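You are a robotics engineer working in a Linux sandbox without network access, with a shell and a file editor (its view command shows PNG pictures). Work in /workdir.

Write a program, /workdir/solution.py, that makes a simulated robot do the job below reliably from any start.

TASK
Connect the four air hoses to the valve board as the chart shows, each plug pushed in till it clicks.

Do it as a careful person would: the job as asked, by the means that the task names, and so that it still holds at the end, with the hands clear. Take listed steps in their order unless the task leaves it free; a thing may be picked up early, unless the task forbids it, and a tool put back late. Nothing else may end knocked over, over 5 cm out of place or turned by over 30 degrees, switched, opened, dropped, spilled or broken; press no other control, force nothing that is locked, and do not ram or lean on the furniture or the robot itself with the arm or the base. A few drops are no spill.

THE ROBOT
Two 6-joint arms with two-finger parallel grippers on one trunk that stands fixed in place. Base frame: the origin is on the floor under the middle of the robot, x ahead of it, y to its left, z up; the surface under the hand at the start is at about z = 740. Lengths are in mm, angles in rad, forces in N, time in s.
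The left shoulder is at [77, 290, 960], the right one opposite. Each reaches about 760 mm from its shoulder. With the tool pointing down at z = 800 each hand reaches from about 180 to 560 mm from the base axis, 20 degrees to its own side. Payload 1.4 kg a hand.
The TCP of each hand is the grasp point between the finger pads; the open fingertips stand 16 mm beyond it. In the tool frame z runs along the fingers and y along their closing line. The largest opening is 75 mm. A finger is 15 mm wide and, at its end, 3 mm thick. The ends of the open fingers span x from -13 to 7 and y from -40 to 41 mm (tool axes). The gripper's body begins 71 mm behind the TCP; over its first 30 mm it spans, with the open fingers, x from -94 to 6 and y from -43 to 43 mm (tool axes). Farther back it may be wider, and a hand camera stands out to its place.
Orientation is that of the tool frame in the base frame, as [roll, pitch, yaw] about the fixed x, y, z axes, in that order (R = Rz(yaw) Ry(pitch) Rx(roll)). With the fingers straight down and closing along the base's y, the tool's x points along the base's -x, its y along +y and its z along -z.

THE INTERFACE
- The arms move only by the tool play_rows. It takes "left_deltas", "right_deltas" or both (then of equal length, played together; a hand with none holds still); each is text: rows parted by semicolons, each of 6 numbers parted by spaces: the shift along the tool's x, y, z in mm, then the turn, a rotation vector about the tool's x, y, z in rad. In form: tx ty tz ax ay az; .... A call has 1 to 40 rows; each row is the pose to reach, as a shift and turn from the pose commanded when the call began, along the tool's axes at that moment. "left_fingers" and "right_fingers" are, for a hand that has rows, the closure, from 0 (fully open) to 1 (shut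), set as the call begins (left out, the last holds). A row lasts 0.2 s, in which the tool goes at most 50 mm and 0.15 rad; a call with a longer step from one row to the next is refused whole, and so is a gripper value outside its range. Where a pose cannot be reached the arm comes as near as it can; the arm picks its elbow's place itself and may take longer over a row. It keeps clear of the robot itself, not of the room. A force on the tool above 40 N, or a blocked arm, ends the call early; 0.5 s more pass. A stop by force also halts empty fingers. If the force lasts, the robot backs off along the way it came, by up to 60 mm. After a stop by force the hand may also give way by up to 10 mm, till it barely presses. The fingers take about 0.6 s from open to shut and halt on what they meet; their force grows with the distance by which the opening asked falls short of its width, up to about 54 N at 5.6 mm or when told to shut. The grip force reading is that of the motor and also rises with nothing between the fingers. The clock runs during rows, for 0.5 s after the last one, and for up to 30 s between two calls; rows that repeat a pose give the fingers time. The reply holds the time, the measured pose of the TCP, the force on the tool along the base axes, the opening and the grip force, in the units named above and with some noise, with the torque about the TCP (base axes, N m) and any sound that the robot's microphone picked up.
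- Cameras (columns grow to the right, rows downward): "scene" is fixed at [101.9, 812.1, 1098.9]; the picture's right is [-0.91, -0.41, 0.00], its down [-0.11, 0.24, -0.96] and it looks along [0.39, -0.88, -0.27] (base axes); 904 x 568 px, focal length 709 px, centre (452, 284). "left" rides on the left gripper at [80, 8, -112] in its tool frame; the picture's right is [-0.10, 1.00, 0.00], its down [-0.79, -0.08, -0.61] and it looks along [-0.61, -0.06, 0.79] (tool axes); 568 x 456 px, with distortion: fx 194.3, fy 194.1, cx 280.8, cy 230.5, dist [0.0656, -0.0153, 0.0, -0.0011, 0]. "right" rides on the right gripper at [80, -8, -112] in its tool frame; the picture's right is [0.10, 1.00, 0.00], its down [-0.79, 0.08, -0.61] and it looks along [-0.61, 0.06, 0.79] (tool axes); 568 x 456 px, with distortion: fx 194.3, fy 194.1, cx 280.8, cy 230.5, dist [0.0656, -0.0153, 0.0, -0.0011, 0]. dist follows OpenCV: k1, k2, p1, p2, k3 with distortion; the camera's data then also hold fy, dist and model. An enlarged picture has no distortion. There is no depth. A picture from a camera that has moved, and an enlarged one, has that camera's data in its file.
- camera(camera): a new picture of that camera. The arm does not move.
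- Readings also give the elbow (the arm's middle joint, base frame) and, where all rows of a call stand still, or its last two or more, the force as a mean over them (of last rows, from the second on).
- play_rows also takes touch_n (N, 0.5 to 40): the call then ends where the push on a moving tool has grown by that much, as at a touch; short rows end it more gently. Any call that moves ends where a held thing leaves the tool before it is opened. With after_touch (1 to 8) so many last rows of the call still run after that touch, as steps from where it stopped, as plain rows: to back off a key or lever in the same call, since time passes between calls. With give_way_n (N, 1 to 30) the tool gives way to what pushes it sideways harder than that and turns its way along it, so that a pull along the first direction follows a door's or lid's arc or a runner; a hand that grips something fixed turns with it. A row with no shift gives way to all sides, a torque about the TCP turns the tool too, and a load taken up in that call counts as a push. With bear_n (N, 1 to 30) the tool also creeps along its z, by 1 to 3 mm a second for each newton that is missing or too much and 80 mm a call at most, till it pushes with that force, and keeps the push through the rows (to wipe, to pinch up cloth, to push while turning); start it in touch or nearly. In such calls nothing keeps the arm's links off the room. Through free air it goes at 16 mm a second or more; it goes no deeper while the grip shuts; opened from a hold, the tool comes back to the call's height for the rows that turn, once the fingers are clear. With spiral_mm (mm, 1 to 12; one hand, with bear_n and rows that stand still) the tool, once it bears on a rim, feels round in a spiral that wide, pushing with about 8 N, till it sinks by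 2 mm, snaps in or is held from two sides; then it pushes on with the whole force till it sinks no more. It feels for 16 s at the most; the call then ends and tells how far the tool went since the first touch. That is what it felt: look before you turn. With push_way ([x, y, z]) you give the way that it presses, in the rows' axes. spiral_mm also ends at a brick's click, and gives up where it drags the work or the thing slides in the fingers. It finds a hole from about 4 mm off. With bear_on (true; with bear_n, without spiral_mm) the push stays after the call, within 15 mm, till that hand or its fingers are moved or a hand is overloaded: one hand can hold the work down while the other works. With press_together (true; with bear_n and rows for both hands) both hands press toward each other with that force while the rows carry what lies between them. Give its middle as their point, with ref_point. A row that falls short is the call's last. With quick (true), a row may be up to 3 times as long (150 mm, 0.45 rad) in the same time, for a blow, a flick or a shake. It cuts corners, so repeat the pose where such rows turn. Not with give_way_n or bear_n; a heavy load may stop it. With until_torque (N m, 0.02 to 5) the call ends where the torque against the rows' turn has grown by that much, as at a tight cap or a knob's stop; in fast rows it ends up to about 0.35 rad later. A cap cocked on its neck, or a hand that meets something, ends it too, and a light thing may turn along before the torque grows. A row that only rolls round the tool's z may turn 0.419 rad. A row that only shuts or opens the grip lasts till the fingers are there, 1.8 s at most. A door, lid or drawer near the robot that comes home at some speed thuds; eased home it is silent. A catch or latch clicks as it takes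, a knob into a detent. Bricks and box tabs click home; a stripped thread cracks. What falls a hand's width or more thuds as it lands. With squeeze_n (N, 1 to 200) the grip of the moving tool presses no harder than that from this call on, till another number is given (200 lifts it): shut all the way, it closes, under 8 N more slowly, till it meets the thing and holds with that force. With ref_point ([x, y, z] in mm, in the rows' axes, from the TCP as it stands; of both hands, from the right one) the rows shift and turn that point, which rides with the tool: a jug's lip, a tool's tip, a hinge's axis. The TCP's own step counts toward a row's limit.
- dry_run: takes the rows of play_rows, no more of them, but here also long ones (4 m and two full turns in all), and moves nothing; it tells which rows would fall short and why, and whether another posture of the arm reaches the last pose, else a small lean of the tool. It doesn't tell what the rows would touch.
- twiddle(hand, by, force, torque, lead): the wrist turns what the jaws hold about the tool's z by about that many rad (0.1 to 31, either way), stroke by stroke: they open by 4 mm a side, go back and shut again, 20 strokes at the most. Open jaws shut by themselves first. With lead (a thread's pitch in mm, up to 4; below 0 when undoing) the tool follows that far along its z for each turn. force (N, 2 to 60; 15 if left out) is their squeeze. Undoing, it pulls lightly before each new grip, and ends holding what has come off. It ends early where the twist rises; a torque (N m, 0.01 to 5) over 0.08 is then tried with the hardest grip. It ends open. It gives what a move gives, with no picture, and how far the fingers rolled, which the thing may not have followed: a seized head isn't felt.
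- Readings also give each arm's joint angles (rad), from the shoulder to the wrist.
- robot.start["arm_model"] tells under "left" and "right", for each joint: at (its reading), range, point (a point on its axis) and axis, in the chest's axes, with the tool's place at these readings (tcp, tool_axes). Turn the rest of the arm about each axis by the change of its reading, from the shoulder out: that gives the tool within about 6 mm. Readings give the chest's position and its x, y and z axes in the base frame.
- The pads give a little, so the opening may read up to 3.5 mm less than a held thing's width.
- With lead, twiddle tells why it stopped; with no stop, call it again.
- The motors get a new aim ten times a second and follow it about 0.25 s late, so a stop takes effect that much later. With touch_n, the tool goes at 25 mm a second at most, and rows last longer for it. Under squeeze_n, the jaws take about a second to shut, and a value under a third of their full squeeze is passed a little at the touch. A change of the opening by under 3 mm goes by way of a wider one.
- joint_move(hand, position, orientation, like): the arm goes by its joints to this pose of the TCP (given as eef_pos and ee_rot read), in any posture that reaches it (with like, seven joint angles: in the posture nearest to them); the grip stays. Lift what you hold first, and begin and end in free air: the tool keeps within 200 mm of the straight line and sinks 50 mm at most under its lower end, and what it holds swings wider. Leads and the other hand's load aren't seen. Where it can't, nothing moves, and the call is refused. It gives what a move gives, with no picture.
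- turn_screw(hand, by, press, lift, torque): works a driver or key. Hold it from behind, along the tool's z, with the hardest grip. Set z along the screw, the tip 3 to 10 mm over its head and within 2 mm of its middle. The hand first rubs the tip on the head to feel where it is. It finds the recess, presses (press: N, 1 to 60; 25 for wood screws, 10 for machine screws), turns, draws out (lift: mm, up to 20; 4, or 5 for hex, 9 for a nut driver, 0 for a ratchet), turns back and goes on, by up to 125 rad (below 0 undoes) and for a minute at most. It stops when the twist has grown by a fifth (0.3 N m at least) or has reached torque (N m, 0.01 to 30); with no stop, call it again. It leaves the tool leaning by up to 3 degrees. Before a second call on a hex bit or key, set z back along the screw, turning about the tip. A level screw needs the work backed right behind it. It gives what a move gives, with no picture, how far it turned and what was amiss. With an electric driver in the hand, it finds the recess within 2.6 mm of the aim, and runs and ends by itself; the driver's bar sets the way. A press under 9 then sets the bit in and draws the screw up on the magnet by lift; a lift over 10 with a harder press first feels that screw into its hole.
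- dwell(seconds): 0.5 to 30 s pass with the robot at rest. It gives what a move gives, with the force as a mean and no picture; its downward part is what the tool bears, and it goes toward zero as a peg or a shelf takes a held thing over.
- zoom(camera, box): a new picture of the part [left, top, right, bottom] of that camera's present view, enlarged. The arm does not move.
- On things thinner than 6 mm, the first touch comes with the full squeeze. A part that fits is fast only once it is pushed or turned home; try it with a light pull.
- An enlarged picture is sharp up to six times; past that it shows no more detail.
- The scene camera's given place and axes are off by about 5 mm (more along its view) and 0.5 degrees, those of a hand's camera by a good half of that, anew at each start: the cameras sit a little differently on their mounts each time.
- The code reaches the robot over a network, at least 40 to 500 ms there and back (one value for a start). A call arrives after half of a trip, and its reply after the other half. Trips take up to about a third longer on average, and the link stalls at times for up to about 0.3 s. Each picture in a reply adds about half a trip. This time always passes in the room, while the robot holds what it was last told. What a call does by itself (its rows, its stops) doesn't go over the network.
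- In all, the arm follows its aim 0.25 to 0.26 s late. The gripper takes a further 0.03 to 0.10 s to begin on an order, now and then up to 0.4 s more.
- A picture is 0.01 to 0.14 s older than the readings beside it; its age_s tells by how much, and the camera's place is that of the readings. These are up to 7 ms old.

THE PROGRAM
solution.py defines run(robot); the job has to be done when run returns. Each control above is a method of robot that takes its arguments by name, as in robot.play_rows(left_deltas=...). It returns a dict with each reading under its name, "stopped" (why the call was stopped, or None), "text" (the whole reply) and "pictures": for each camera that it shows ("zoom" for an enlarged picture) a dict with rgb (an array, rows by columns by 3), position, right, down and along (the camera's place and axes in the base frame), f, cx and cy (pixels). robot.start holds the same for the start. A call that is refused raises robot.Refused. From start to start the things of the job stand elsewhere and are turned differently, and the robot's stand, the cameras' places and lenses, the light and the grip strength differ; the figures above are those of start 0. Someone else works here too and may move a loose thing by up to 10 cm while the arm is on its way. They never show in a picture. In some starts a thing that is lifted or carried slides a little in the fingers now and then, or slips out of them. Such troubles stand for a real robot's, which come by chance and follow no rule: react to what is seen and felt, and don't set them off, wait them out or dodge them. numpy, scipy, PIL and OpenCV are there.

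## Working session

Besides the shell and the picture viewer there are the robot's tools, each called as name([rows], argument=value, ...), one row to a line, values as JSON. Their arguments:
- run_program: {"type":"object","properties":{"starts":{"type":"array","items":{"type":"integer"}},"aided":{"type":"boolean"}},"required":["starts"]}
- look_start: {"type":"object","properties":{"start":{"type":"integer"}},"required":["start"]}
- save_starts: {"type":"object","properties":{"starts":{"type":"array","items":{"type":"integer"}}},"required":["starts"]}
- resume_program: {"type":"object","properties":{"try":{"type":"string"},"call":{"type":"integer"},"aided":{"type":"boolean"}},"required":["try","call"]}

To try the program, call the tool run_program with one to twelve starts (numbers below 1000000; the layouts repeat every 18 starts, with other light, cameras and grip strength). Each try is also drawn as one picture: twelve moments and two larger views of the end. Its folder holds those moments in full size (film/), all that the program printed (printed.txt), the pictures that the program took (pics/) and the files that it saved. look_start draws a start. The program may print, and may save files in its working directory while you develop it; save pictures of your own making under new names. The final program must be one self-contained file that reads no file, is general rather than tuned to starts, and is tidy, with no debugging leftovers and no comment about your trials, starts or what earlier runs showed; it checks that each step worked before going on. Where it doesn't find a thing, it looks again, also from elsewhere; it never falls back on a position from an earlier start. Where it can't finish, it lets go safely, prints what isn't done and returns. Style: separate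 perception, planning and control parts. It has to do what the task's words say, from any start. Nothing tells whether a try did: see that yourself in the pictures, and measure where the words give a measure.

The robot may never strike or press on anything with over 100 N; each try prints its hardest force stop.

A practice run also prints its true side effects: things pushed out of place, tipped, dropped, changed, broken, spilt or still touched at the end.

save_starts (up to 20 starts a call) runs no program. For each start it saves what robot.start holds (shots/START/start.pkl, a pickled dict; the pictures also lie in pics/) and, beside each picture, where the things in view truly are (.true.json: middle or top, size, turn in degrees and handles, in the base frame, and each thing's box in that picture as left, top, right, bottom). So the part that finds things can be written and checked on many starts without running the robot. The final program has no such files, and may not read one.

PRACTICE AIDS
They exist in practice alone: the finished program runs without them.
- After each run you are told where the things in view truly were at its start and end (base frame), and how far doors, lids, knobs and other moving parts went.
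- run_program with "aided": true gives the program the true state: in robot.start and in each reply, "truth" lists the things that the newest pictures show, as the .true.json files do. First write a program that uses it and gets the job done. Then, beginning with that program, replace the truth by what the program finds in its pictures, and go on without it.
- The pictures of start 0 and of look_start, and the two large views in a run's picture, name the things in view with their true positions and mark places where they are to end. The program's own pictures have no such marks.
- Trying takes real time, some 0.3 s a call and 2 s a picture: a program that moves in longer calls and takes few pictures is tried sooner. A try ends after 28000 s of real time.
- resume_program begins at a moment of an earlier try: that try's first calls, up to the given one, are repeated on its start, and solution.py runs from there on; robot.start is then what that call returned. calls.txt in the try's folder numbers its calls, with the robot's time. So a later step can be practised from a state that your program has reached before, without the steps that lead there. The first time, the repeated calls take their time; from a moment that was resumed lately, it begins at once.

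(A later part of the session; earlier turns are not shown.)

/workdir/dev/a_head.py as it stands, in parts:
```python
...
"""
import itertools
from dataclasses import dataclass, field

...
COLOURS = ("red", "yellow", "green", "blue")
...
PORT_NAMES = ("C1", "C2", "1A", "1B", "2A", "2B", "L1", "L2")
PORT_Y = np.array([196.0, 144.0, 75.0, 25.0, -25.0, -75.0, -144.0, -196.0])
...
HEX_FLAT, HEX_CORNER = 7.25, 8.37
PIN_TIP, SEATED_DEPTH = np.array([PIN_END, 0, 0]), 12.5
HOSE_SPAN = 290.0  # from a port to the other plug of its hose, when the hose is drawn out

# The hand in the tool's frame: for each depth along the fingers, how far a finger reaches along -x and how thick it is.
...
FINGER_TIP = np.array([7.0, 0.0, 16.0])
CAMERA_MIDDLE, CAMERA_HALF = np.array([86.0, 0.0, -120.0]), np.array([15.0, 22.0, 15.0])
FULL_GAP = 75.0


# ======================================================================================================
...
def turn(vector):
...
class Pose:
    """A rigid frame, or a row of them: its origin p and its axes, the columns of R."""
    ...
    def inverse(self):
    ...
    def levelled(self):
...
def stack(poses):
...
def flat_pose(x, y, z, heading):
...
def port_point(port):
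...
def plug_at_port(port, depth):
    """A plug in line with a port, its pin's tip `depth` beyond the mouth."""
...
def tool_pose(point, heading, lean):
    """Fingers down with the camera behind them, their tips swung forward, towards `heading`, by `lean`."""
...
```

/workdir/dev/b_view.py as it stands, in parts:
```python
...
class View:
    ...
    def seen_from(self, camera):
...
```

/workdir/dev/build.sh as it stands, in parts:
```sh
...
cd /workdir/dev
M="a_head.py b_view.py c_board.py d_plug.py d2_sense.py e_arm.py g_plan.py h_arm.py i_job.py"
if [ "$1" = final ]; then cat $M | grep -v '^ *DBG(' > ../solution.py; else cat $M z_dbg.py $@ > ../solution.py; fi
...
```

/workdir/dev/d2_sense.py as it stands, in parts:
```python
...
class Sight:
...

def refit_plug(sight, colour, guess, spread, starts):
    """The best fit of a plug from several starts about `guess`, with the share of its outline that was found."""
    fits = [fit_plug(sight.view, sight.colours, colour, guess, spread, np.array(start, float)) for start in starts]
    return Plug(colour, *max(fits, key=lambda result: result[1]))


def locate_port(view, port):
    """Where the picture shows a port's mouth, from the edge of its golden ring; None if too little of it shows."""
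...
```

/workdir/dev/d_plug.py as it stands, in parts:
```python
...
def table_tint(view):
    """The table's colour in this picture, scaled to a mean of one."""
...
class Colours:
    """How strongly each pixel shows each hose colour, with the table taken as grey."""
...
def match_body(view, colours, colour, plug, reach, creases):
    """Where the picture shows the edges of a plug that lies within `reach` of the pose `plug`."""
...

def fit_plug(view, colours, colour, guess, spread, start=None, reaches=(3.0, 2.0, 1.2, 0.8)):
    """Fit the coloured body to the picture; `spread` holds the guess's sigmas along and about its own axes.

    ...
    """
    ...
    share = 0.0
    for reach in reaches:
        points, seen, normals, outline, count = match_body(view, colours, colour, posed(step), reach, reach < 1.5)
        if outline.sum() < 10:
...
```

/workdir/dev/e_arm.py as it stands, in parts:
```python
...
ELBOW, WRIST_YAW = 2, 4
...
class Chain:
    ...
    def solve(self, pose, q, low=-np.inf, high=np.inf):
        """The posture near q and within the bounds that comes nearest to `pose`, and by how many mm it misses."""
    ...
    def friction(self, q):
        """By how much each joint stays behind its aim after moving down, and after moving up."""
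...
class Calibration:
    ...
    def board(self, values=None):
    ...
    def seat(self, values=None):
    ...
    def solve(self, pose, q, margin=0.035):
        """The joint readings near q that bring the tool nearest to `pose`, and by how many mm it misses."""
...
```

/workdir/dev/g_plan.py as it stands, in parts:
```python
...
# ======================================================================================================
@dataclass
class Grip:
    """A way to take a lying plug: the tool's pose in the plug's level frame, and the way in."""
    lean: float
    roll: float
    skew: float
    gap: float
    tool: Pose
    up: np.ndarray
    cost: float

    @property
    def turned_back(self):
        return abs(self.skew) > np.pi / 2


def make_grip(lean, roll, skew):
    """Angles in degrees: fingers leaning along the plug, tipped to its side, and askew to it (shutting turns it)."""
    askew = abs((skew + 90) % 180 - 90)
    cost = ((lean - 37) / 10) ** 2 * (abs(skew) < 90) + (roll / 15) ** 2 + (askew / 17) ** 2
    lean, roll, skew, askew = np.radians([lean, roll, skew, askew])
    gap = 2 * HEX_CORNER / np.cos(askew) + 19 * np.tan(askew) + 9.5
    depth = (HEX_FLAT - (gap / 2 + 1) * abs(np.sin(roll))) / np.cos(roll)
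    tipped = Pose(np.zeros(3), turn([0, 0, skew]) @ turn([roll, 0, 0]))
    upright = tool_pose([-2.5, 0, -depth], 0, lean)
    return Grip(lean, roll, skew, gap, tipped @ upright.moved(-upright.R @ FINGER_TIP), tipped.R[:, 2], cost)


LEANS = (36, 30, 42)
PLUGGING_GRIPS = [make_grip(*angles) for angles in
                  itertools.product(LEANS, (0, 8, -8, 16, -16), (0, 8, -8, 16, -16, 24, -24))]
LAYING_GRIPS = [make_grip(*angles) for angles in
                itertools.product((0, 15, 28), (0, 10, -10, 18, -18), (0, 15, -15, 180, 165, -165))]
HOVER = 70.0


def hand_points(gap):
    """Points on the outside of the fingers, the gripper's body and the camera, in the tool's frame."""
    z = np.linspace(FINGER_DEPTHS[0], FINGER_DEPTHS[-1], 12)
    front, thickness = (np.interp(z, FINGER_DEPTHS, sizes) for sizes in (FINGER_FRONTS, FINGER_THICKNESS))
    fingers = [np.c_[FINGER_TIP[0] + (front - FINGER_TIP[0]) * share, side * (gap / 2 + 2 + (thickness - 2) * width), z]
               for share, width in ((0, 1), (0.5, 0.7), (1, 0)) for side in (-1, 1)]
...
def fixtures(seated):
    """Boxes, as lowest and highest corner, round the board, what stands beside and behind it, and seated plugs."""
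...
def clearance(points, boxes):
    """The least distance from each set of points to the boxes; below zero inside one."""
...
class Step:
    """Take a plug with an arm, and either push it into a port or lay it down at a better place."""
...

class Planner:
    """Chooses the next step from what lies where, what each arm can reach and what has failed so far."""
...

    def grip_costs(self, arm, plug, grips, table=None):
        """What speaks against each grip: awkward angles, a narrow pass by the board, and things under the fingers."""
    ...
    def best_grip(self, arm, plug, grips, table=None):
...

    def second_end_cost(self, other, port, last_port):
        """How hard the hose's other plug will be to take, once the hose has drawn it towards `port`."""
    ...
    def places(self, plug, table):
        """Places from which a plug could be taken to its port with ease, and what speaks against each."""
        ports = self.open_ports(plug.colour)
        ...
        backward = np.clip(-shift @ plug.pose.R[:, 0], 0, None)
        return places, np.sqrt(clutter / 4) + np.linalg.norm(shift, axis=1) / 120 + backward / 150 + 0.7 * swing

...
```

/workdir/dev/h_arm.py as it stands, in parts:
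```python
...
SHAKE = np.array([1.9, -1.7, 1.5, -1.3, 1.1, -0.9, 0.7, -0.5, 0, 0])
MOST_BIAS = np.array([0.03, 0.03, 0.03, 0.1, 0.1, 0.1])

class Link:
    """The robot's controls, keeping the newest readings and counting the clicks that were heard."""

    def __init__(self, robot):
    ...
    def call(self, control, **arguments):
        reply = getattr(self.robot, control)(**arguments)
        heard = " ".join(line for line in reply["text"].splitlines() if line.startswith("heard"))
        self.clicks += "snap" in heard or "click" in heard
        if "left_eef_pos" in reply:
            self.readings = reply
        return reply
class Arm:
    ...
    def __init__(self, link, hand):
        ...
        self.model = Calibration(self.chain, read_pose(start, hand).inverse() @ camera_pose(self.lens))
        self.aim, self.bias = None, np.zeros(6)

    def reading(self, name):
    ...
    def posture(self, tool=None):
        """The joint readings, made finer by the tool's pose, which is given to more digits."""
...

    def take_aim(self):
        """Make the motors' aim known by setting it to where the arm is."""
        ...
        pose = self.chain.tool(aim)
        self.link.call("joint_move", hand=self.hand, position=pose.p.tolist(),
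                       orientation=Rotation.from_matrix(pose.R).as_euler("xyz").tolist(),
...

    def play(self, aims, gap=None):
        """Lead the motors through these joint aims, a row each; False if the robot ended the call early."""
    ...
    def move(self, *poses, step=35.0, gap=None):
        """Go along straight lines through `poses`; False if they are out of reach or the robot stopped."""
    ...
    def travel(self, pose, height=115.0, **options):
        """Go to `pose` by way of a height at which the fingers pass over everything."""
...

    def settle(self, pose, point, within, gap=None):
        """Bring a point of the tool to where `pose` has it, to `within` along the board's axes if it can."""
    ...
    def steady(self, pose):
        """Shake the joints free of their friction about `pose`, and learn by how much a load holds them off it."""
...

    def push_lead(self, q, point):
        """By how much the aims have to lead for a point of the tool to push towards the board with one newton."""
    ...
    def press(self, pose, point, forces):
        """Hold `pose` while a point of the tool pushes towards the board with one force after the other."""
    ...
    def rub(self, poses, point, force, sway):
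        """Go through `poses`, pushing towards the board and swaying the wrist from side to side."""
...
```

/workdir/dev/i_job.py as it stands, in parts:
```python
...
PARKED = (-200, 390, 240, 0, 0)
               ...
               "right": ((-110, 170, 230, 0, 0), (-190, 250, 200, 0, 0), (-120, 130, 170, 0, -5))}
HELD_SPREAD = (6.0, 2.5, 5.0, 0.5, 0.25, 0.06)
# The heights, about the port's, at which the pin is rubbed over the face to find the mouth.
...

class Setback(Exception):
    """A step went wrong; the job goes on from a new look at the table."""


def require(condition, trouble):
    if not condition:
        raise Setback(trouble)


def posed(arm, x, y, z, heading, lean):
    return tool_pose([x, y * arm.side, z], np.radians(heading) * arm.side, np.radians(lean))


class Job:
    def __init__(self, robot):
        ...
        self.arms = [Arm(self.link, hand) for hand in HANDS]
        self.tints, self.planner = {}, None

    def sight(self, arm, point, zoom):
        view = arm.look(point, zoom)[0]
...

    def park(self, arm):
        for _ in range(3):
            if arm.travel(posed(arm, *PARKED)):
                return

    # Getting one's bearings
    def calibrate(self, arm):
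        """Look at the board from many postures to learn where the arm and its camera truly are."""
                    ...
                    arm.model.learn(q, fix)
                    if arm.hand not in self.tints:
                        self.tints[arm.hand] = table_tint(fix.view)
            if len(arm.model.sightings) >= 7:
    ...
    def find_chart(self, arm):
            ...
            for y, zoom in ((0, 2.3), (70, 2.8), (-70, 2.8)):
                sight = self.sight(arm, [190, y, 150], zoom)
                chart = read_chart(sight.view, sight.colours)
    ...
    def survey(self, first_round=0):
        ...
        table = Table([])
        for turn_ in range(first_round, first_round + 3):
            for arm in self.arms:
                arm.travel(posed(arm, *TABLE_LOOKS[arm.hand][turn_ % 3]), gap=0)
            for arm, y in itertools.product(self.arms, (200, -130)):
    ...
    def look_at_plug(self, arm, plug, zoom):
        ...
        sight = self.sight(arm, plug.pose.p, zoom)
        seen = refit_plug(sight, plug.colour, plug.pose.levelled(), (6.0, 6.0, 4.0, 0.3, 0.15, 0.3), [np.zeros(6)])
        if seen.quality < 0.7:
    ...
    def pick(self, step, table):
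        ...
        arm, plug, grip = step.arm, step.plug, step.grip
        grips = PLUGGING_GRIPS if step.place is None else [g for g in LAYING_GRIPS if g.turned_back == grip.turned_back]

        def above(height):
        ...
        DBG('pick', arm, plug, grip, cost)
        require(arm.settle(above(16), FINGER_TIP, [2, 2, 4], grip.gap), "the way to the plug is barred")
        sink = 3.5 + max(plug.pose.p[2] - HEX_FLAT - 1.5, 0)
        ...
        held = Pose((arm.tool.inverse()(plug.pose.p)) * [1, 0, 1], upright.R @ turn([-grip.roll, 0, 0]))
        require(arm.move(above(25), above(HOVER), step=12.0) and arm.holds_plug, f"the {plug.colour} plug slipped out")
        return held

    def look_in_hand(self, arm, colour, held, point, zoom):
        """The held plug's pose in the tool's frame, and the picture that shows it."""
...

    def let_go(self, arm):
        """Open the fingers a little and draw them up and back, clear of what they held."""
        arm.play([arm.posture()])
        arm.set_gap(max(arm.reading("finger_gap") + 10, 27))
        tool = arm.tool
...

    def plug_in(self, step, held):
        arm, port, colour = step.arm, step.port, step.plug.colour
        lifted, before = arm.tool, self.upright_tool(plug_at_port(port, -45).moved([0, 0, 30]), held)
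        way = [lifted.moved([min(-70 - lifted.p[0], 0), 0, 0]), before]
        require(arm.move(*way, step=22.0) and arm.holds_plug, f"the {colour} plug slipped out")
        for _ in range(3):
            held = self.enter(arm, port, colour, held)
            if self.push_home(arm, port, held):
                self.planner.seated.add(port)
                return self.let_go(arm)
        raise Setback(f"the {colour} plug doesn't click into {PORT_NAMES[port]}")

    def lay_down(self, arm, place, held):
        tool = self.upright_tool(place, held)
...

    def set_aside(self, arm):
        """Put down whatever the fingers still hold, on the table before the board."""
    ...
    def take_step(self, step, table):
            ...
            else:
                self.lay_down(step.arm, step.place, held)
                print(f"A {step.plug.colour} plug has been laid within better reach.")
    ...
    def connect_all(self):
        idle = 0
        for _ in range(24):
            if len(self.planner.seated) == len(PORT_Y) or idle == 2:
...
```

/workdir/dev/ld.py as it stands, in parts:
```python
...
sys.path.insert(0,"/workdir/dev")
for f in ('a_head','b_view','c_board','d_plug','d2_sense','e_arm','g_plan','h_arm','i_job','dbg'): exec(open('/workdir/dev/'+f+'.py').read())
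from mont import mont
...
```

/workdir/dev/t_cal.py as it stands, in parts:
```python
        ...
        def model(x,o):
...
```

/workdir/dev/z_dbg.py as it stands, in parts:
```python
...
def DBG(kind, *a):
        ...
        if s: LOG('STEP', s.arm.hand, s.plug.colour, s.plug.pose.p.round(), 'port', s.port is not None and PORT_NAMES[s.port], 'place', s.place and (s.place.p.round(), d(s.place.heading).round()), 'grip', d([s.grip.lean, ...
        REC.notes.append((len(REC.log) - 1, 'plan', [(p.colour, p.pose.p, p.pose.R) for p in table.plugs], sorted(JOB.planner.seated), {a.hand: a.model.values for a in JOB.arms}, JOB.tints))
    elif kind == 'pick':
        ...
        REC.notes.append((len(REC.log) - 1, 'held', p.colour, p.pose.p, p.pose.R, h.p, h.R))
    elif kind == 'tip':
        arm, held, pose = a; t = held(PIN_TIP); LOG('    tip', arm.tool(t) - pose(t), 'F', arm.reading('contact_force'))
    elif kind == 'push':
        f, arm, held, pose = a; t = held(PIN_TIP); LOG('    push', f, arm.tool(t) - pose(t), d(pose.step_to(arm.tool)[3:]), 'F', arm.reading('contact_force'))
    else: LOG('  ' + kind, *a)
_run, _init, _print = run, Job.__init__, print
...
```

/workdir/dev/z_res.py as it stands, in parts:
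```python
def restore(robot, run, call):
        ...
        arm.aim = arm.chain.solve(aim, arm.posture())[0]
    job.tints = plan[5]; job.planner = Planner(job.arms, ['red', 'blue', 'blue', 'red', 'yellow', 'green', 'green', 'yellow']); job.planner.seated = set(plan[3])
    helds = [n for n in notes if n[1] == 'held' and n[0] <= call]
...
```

```bash
cd /workdir/dev; cp -r /workdir/dev /workdir/tmp/dev_v1; python3 - <<'E'
s=open('g_plan.py').read()
head=s[:s.index('class Planner:')]
head+='''@dataclass
class Hose:
    """The loose plugs of one colour, from right to left."""
    colour: str
    plugs: list

    def x_at(self, y):
        """Where the straight line between the plugs runs at `y`."""
        return np.interp(y, *np.array([plug.pose.p[1::-1] for plug in self.plugs]).T)

    def touches(self, other):
        """Whether the two hoses cross or lie against each other."""
        low, high = max(hose.plugs[0].pose.p[1] for hose in (self, other)), min(
            hose.plugs[-1].pose.p[1] for hose in (self, other))
        apart = self.x_at([low, high]) - other.x_at([low, high])
        return low < high and apart.max() > -6 and apart.min() < 6


class Planner:
    """Chooses the next step from what lies where, what each arm can reach and what has failed so far.

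    A finished hose stands out from the board as a loop, under which no plug can be taken.  So the hoses are
    finished one by one, the narrow loops first and from right to left.  Those that have to wait are drawn to the
    left beforehand, which brings one plug between the two sides' loops and the other beside them.
    """

    def __init__(self, arms, chart):
        self.arms, self.chart = arms, chart
        self.seated, self.failures, self.drawn = set(), [], []
        self.middle = {arm.hand: arm.model.solve(tool_pose([-110, 40 * arm.side, 40], 0, 0.5), arm.chain.zero)[0]
                       for arm in arms}
        self.pushers = {(arm.hand, port) for arm in arms for port in range(len(PORT_Y)) if self.can_push(arm, port)}
        self.first = min(COLOURS, key=lambda colour: (np.ptp(self.ports(colour)), PORT_Y[self.ports(colour)[0]]))

    def ports(self, colour):
        return [port for port, wanted in enumerate(self.chart) if wanted == colour]

    def open_ports(self, colour):
        return [port for port in self.ports(colour) if port not in self.seated]

    def loops(self):
        """The lowest and highest y of each finished hose."""
        return [np.sort(PORT_Y[self.ports(colour)]) for colour in COLOURS if not self.open_ports(colour)]

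    # What an arm can do
    def reaches(self, arm, poses, margin=0.05):
        q, miss = arm.model.solve(poses, self.middle[arm.hand], margin)
        camera = (arm.chain.tool(q) @ Pose(CAMERA_MIDDLE, np.eye(3))).p
        return (miss < 1) & (q[..., ELBOW] > 0.5) & ((camera[..., 0] > STAND_FRONT) | (camera[..., 2] > STAND_TOP))

    def can_push(self, arm, port):
        poses = [plug_at_port(port, SEATED_DEPTH + 25) @ make_grip(lean, 0, 0).tool for lean in LEANS]
        return PORT_Y[port] * arm.side > -100 and self.reaches(arm, stack(poses)).all()

'''
head+=s[s.index('    def grip_costs('):s.index('    def second_end_cost')]
head+='''    # Plugging in
    def first_end_cost(self, plug, port, hose):
        """What speaks against beginning a hose with this plug and port: mostly, where its other plug will get to."""
        if len(hose.plugs) < 2:
            return 4.0
        from_left = plug is hose.plugs[-1]
        way = hose.plugs[0 if from_left else -1].pose.p - port_point(port)
        span = np.hypot(*way[:2])
        x, y, _ = port_point(port) + way * min(HOSE_SPAN / span, 1)
        covered = any(low - 45 < y < high + 45 and x > -LOOP_REACH - 20 for low, high in self.loops())
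        crossed = from_left != (port == self.ports(hose.colour)[0])
        return max(HOSE_SLACK - span, 0) / 25 + 6.0 * covered + 2.5 * crossed + 2.0 * from_left

    def plugging_steps(self, hose, table):
        ports = self.open_ports(hose.colour)
        for plug, arm in itertools.product(hose.plugs, self.arms):
            own = [port for port in ports if (arm.hand, port) in self.pushers]
            if own:
                grip, cost = self.best_grip(arm, plug, PLUGGING_GRIPS, table)
            for port in own:
                outlook = self.first_end_cost(plug, port, hose) if len(ports) > 1 else 0.0
                yield Step(arm, plug, grip, cost + outlook, port=port)

    def way_to(self, port, plug):
        """Poses that take a lifted plug before its port, and its hose round the tips of loops that it lies under."""
        y, way = plug.p[1], [plug.moved([min(-70 - plug.p[0], 0), 0, 0])]
        anchors = [PORT_Y[other] for other in self.ports(self.chart[port]) if other in self.seated]
        passed = [loop for loop in self.loops() for anchor in anchors
                  if all((leg - y) * (leg - end) < 0 for leg in loop for end in (anchor, PORT_Y[port]))]
        if passed:
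            side, legs = np.sign(y - PORT_Y[port]), np.ravel(passed)
            near, far = legs[np.argmax(legs * side)], legs[np.argmin(legs * side)]
            way += [flat_pose(-LOOP_REACH, near + 20 * side, 80, 0.55 * side),
                    flat_pose(-LOOP_REACH, far - 70 * side, 90, 0.2 * side)]
        return way + [plug_at_port(port, -45).moved([0, 0, 30])]

    # Moving a plug to a better place
    def laying_steps(self, plug, places, drawbacks, table):
        for arm, turned_back in itertools.product(self.arms, (False, True)):
            grip, cost = self.best_grip(arm, plug, laying_grips(turned_back), table)
            if np.isfinite(cost) and len(drawbacks):
                tools = places @ make_grip(np.degrees(grip.lean), 0, 180 * turned_back).tool
                total = np.where(self.reaches(arm, tools), drawbacks, np.inf)
                yield Step(arm, plug, grip, cost + total.min(), place=places[total.argmin()])

    def handy_places(self, plug, table):
'''
head+=s[s.index('        """Places from which a plug could be taken'):s.index('        return places, np.sqrt(clutter')]
head+='''        return places, 8.0 + np.sqrt(clutter / 4) + np.linalg.norm(shift, axis=1) / 120 + backward / 150 + 0.7 * swing

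    def waiting_places(self, hose, others):
        """Places far to the left for a hose's left plug, and what speaks against each: mostly, hoses close by."""
        heads, rows = np.arange(-190.0, -59.0, 5.0), np.array([WAITING_Y - HOSE_LENGTH, 150.0, WAITING_Y])
        own = hose.x_at(rows[0])
        lines = heads[:, None] + np.outer(own - heads, [0.6, 0.25, 0.0])
        drawbacks = np.abs(heads - own) / 100
        for other in others:
            side = np.sign(own - other.x_at(rows[0]))
            drawbacks += (np.clip(45 - side * (lines - other.x_at(rows)), 0, 60) ** 2).mean(1) / 500
        return stack([flat_pose(x, WAITING_Y, HEX_FLAT, np.pi / 2) for x in heads]), drawbacks - drawbacks.min()

    def drawing_steps(self, hoses, table):
        """Steps that draw a waiting hose to the left; they are urgent where it is in the way of the first hose."""
        first = [hose for hose in hoses if hose.colour == self.first]
        begun = any(len(self.open_ports(hose.colour)) == 1 for hose in hoses)
        for hose in hoses:
            if (hose.colour == self.first or len(hose.plugs) < 2 or hose.plugs[0].pose.p[1] > FREE_Y
                    or hose.plugs[1].pose.p[1] > WAITING_Y - 25 or self.drawn.count(hose.colour) > 2):
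                continue
            places, drawbacks = self.waiting_places(hose, [other for other in hoses if other is not hose])
            delay = 8.0 if begun else 2.0 if first and not hose.touches(first[0]) else -6.0
            yield from self.laying_steps(hose.plugs[1], places, drawbacks + delay, table)

    # The choice
    def hoses(self, table):
        """The unfinished hoses in the order in which they are to be connected."""
        def turn_to_come(hose):
            ports = self.ports(hose.colour)
            narrow = np.ptp(ports) == 1
            return len(self.open_ports(hose.colour)), not narrow, PORT_Y[ports[0]] if narrow else -hose.x_at(FREE_Y)

        plugs = sorted(table.plugs, key=lambda plug: plug.pose.p[1])
        hoses = [Hose(colour, [plug for plug in plugs if plug.colour == colour]) for colour in COLOURS]
        return sorted((hose for hose in hoses if hose.plugs), key=turn_to_come)

    def next_step(self, table):
        hoses = self.hoses(table)
        best = cheapest(self.drawing_steps(hoses, table))
        for rank, hose in enumerate(hoses):
            if best is not None and best.cost < OUT_OF_TURN * rank:
                break
            steps = list(self.plugging_steps(hose, table))
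            if all(step.cost > 8.5 for step in steps):
                steps += [step for plug in hose.plugs
                          for step in self.laying_steps(plug, *self.handy_places(plug, table), table)]
            best = cheapest([best, *(replace(step, cost=step.cost + OUT_OF_TURN * rank) for step in steps)])
        return best


def cheapest(steps):
    return min((step for step in steps if step is not None and np.isfinite(step.cost)), key=lambda step: step.cost,
               default=None)


'''
head=head.replace('''HOVER = 70.0
''','''HOVER = 70.0
WAITING_Y, FREE_Y = 318.0, -42.0  # where a waiting hose's left plug is laid, and the least y for its right one
OUT_OF_TURN = 14.0


def laying_grips(turned_back):
    return [grip for grip in LAYING_GRIPS if grip.turned_back == turned_back]
''')
open('g_plan.py','w').write(head)

s=open('a_head.py').read()
s=s.replace('from dataclasses import dataclass, field','from dataclasses import dataclass, field, replace')
s=s.replace('''HOSE_SPAN = 290.0  # from a port to the other plug of its hose, when the hose is drawn out
''','''
# A hose: from plug to plug when straight; from a port to the other plug when drawn out, and when it begins to
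# push that plug away; how far a narrow loop stands out from the board.
HOSE_LENGTH, HOSE_SPAN, HOSE_SLACK, LOOP_REACH = 340.0, 290.0, 240.0, 165.0
''')
s=s.replace('''FULL_GAP = 75.0
''','''FULL_GAP = 75.0
STAND_FRONT, STAND_TOP = 197.0, 818.0  # base frame: the camera's middle keeps before or above the robot's own stand
''')
open('a_head.py','w').write(s)

s=open('d_plug.py').read()
s=s.replace("match_body(view, colours, colour, posed(step), reach, reach < 1.5)","match_body(view, colours, colour, posed(step), reach, reach < crease_reach)")
s=s.replace("def fit_plug(view, colours, colour, guess, spread, start=None, reaches=(3.0, 2.0, 1.2, 0.8)):","def fit_plug(view, colours, colour, guess, spread, start=None, crease_reach=1.5):")
s=s.replace("    for reach in reaches:\n        points, seen","    for reach in (3.0, 2.0, 1.2, 0.8):\n        points, seen")
open('d_plug.py','w').write(s)
s=open('d2_sense.py').read()
s=s.replace('''def refit_plug(sight, colour, guess, spread, starts):''','''def refit_plug(sight, colour, guess, spread, starts=((0,) * 6,), crease_reach=1.5):''')
s=s.replace('''    fits = [fit_plug(sight.view, sight.colours, colour, guess, spread, np.array(start, float)) for start in starts]''','''    fits = [fit_plug(sight.view, sight.colours, colour, guess, spread, np.array(start, float), crease_reach)
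            for start in starts]''')
open('d2_sense.py','w').write(s)

s=open('h_arm.py').read()
s=s.replace('''class Link:
    """The robot's controls, keeping the newest readings and counting the clicks that were heard."""
''','''class Setback(Exception):
    """A step went wrong; the job goes on from a new look at the table."""


def require(condition, trouble):
    if not condition:
        raise Setback(trouble)


class Link:
    """The robot's controls, keeping the newest readings and counting the clicks that were heard."""
''')
s=s.replace('''        reply = getattr(self.robot, control)(**arguments)
''','''        try:
            reply = getattr(self.robot, control)(**arguments)
        except self.robot.Refused as refusal:
            raise Setback(f"the robot refused {control} ({refusal})") from refusal
''')
s=s.replace('''        self.aim, self.bias = None, np.zeros(6)
''','''        self.aim, self.aim_is_sure, self.bias = None, False, np.zeros(6)
''')
s=s.replace(s[s.index('        self.link.call("joint_move"'):s.index('    def play(self')],'''        self.aim, self.aim_is_sure = aim, False
        with contextlib.suppress(Setback):
            self.link.call("joint_move", hand=self.hand, position=pose.p.tolist(),
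                           orientation=Rotation.from_matrix(pose.R).as_euler("xyz").tolist(),
                           like=np.insert(aim, 2, 0).tolist())
            self.aim_is_sure = True

''')
s=s.replace(s[s.index('    def settle(self'):s.index('    def push_lead(self')],'''    def steady(self, pose, point, within, gap=None):
        """Shake the joints free of their friction about `pose`, and make up for the load that holds them off it.

        That goes on till `point` of the tool is no farther off than `within`, or three times.
        """
        q = self.model.solve(pose, self.posture())[0]
        low, high = self.chain.friction(q)
        for _ in range(3):
            if not self.play(q + self.bias + (low + high) / 2 + np.outer(SHAKE, (high - low) / 2), gap):
                return False
            self.bias = np.clip(self.bias + 0.9 * (q - self.posture()), -MOST_BIAS, MOST_BIAS)
            if np.linalg.norm(pose(point) - self.tool(point)) < within:
                break
        return True

    def relax(self):
        """Stop pushing or pulling at whatever the fingers hold."""
        self.bias = np.zeros(6)
        self.play([self.posture()])

''')
open('h_arm.py','w').write(s)
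s=open('a_head.py').read().replace('import itertools\n','import contextlib\nimport itertools\n'); open('a_head.py','w').write(s)
E
cat > i_ins.py <<'E'


# ======================================================================================================
# Control: a plug into its port
# ======================================================================================================
HELD_SPREAD, SLID_SPREAD = (3.0, 2.5, 3.0, 0.5, 0.12, 0.06), (6.0, 2.5, 5.0, 0.5, 0.25, 0.06)
SLID_STARTS = [(x, 0, z, roll, pitch, 0) for x, z in ((0, 0), (0, -3), (0, 3), (-5, 0), (5, 0))
               for roll in (0, 0.35, -0.35) for pitch in (0, -0.2)]
# The heights, about the port's, at which the pin is rubbed over the face to find the mouth.
TOUCH_HEIGHT = 4.5
SWEEPS = (np.linspace(TOUCH_HEIGHT, -3.5, 13), np.r_[-5, -6.5, np.linspace(-7, 8, 23)], np.linspace(8, -6, 21))
RUB_FORCE, RUB_SWAY, ENTRY_FORCE, PUSH_FORCES = 4.0, 0.065, 13.0, (24.0, 28.0, 32.0, 32.0)
ENTERED_DEPTH, LATCH_TRAVEL = 2.6, 4.3


def upright_tool(plug, held):
    """The tool's pose that puts the held plug on the axis of `plug`, with the fingers closing level."""
    side = plug.R.T @ (plug @ held.inverse()).R[:, 1]
    return plug @ Pose(np.zeros(3), turn([-np.arctan(side[2] / side[1]), 0, 0])) @ held.inverse()


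class Insertion:
    """Lines a held plug up by sight, finds the port's mouth by touch and pushes the plug home.

    `held` is the plug's pose in the tool's frame, and `offset` is where sight and touch have found the mouth to
    be, from where the calibration has it.
    """

    def __init__(self, arm, port, colour, held):
        self.arm, self.port, self.colour = arm, port, colour
        self.held = self.taken = held
        self.offset, self.clicks = np.zeros(3), arm.link.clicks

    @property
    def pin(self):
        return self.held(PIN_TIP)

    @property
    def tip(self):
        """The pin's tip, from the middle of the mouth."""
        return self.arm.tool(self.pin) - port_point(self.port) - self.offset

    @property
    def clicked(self):
        return self.arm.link.clicks > self.clicks

    def tool_at(self, depth, across=0.0, height=0.0):
        return upright_tool(plug_at_port(self.port, depth).moved(self.offset + [0, across, height]), self.held)

    def finger_room(self):
        return clearance(self.tool_at(SEATED_DEPTH)(hand_points(2 * HEX_CORNER)), fixtures(()))

    def check(self, moved):
        require(self.arm.holds_plug, f"the {self.colour} plug slipped out")
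        require(moved, f"the {self.colour} plug's way to {PORT_NAMES[self.port]} is barred")

    def look(self):
        """See how the plug sits in the fingers and where the mouth is."""
        sight = self.arm.sight(self.arm.tool(self.held([20, 0, 3])), 5.0)
        in_hand = Sight(sight.view.seen_from(self.arm.model.seat()), sight.colours)
        plug = refit_plug(in_hand, self.colour, self.taken, HELD_SPREAD, crease_reach=np.inf)
        if plug.quality < 0.66:
            slid = refit_plug(in_hand, self.colour, self.taken, SLID_SPREAD, SLID_STARTS)
            if slid.quality > plug.quality + 0.04:
                plug, self.taken = slid, slid.pose
        DBG('held', plug, self.held)
        require(plug.quality > 0.45, f"the {self.colour} plug sits badly in the fingers")
        mouth = locate_port(sight.view, self.port)
        DBG('mouth', mouth if mouth is None else mouth - port_point(self.port))
        if mouth is not None and np.linalg.norm(mouth - port_point(self.port)) < 5.5:
            self.offset[1:] = (mouth - port_point(self.port))[1:]
        moved = np.linalg.norm(plug.pose(PIN_TIP) - self.pin)
        self.held = plug.pose
        return moved

    def line_up(self, height):
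        """Bring the pin's tip to rest on the face, `height` above the mouth, and take the face's depth from that."""
        for _ in range(3):
            pose = self.tool_at(-13, 0, 3)
            self.check(self.arm.move(pose, step=7.0) and self.arm.steady(pose, self.pin, 3.0))
            if self.look() < 9:
                break
        pose = self.tool_at(-6, 0, height)
        self.check(self.arm.move(pose, step=5.0) and self.arm.steady(pose, self.pin, 2.5))
        DBG('tip', self, 'steady')
        for _ in range(3):
            self.check(self.arm.rub([self.tool_at(2, 0, height)] * 4, self.pin, RUB_FORCE, 0.0))
            DBG('tip', self, 'touch')
            depth = self.tip[0]
            self.offset[0] += depth
            if depth < 6:
                break
        DBG('room', self.finger_room(), self.offset)
        require(self.finger_room() > 1, f"the {self.colour} plug has slid too far into the fingers")

    def shove(self, force, lean=0.0):
        """Push along the plug for a moment, and ease off again."""
        _, across, height = self.tip
        pose = self.tool_at(4 + 0.4 * force, across, height)
        pivot = Pose(pose(self.held.p), np.eye(3))
        pose = pivot @ Pose(np.zeros(3), turn([0, -lean, 0])) @ pivot.inverse() @ pose
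        pushed = self.arm.press(pose, self.pin, [force, force, force, 3.0, 3.0])
        DBG('tip', self, f'shove {force}')
        return pushed

    def seek(self):
        """Rub the pin over the face till it sinks into the mouth; True if it did."""
        for sweep in SWEEPS:
            self.check(self.arm.rub([self.tool_at(1, 0, height) for height in sweep], self.pin, RUB_FORCE, RUB_SWAY))
            DBG('tip', self, 'rub')
            self.shove(ENTRY_FORCE)
            if self.clicked or self.tip[0] > ENTERED_DEPTH:
                return True
            self.check(True)
        return False

    def push_home(self):
        """Push, harder each time, till the plug has clicked and gone all the way."""
        start = self.tip[0]
        for count, force in enumerate(PUSH_FORCES):
            if self.clicked and (self.tip[0] > start + LATCH_TRAVEL or count == len(PUSH_FORCES) - 1):
                break
            self.shove(force, 0.07 * min(count, 2) * (self.finger_room() < 8))
            if not self.arm.holds_plug:
                break

    def run(self):
        for attempt in range(5):
            self.check(self.arm.move(self.tool_at(-26, 0, 3), step=10.0))
            require(self.tip[0] < -8, f"the {self.colour} plug is stuck at {PORT_NAMES[self.port]}")
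            self.line_up(TOUCH_HEIGHT + 2 * (attempt % 2))
            if self.seek():
                self.push_home()
            if self.clicked:
                return
        raise Setback(f"the {self.colour} plug doesn't click into {PORT_NAMES[self.port]}")


E
python3 - <<'E'
s=open('/workdir/dev/i_job.py').read()
def cut(a,b,new=''):
    global s
    i=s.index(a); j=s.index(b,i); s=s[:i]+new+s[j:]
cut('HELD_SPREAD = ','def posed(arm','\n\n')
cut('    def sight(self','    def park(self')
s=s.replace('self.tints, self.planner = {}, None','self.planner = None')
s=s.replace('''                    if arm.hand not in self.tints:
                        self.tints[arm.hand] = table_tint(fix.view)''','''                    if arm.tint is None:
                        arm.tint = table_tint(fix.view)''')
s=s.replace('self.sight(arm, ','arm.sight(')
s=s.replace('''            if arm.travel(posed(arm, *PARKED)):
                return
''','''            if arm.travel(posed(arm, *PARKED)):
                break
        if not arm.aim_is_sure:
            arm.take_aim()
''')
s=s.replace('turn_ in range(first_round','look in range(first_round').replace('[turn_ % 3]','[look % 3]')
s=s.replace(', (6.0, 6.0, 4.0, 0.3, 0.15, 0.3), [np.zeros(6)])',', (6.0, 6.0, 4.0, 0.3, 0.15, 0.3))')
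s=s.replace('[g for g in LAYING_GRIPS if g.turned_back == grip.turned_back]','laying_grips(grip.turned_back)')
s=s.replace('''        require(arm.settle(above(16), FINGER_TIP, [2, 2, 4], grip.gap), "the way to the plug is barred")''','''        require(arm.steady(above(18), FINGER_TIP, 2.5, grip.gap), "the way to the plug is barred")''')
s=s.replace('''        require(arm.move(above(25), above(HOVER), step=12.0) and arm.holds_plug, f"the {plug.colour} plug slipped out")''','''        back = plug.pose.levelled().R[:, 0] * (-12.0 if step.place is None else 0.0)
        lifted = arm.move(above(22).moved(back), above(HOVER - 15).moved(back), step=12.0)
        require(lifted and arm.holds_plug, f"the {plug.colour} plug slipped out")''')
cut('    def look_in_hand(','    def let_go(')
s=s.replace('        arm.play([arm.posture()])\n','        arm.relax()\n')
cut('    def plug_in(','    def lay_down(','''    def plug_in(self, step, held):
        arm, colour = step.arm, step.plug.colour
        way = [upright_tool(plug, held) for plug in self.planner.way_to(step.port, (arm.tool @ held).levelled())]
        require(arm.move(*way, step=22.0), f"the {colour} plug's way to the board is barred")
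        require(arm.holds_plug, f"the {colour} plug slipped out")
        Insertion(arm, step.port, colour, held).run()
        self.planner.seated.add(step.port)
        self.let_go(arm)

''')
cut('    def lay_down(','    def set_aside(','''    def lay_down(self, step, held):
        arm, colour = step.arm, step.plug.colour
        tool = upright_tool(step.place, held)
        self.planner.drawn.append(colour)
        require(arm.move(tool.moved([0, 0, 35]), step=20.0), f"the {colour} plug's way is barred")
        require(arm.holds_plug, f"the {colour} plug slipped out")
        arm.move(tool.moved([0, 0, 15]), tool.moved([0, 0, -1]), step=10.0)
        self.let_go(arm)

''')
s=s.replace('self.lay_down(step.arm, step.place, held)','self.lay_down(step, held)')
s=s.replace('for _ in range(24):','for _ in range(36):')
open('/workdir/dev/i_job.py','w').write(s)
s=open('/workdir/dev/h_arm.py').read()
s=s.replace('''        self.aim, self.aim_is_sure, self.bias = None, False, np.zeros(6)
''','''        self.aim, self.aim_is_sure, self.bias, self.tint = None, False, np.zeros(6), None
''')
s=s.replace('''    def take_aim(self)''','''    def sight(self, point, zoom):
        view = self.look(point, zoom)[0]
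        return Sight(view, Colours(view.rgb, self.tint))

    def take_aim(self)''')
open('/workdir/dev/h_arm.py','w').write(s)
s=open('/workdir/dev/z_dbg.py').read()
s=s.replace('JOB.tints','{a.hand: a.tint for a in JOB.arms}')
s=s[:s.index("    elif kind == 'tip':")]+'''    elif kind == 'tip':
        ins, tag = a; LOG('    tip', tag, ins.tip, 'F', ins.arm.reading('contact_force'))
'''+s[s.index("    else: LOG('  ' + kind"):]
open('/workdir/dev/z_dbg.py','w').write(s)
s=open('/workdir/dev/z_res.py').read()
s=s.replace('job.tints = plan[5]; ','[setattr(a, "tint", plan[5][a.hand]) for a in job.arms]; ')
open('/workdir/dev/z_res.py','w').write(s)
E
sed -i 's/h_arm.py i_job.py/h_arm.py i_ins.py i_job.py/' build.sh; sed -i "s/'h_arm','i_job'/'h_arm','i_ins','i_job'/" ld.py; ./build.sh; grep -n "cluttered" -A18 d2_sense.py | head -5; cat dbg.py
```

```text
25:    def cluttered(self, points, plug):
26-        """Which points lie in something coloured other than `plug`: all pictures that show them have to agree."""
27-        points = np.reshape(points, (-1, 1, 3))
28-        points = np.pad(points, ((0, -len(points) % 64), (0, 0), (0, 0)), "edge").reshape(-1, 64, 3), len(points)
29-        points, count = points
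def mkview(p):
    R=Rotation.from_matrix(np.array([p['right'],p['down'],p['along']]).T).as_matrix()
    return View(p['rgb'],Pose(np.array(p['position'])-[0,0,740],R),p['f'],np.array([p['cx'],p['cy']]))
def draw_plug(im,view,pose,k=1,col=(255,0,255)):
    def line(a,b):
        u=view.pixels(pose(np.array([a,b])))
        if np.abs(u).max()<5000: cv2.line(im,tuple((((u[0]+.5)*k-.5)*16).astype(int)),tuple((((u[1]+.5)*k-.5)*16).astype(int)),col,1,cv2.LINE_AA,4)
    for i in range(6):
        for x in (-11,11): line(HEXAGON[i]+[x,0,0],HEXAGON[(i+1)%6]+[x,0,0])
        line(HEXAGON[i]-[11,0,0],HEXAGON[i]+[11,0,0])
        line(HEXAGON[i]*.3+[32,0,0],HEXAGON[(i+1)%6]*.3+[32,0,0])
    line([11,0,0],[32,0,0])
```

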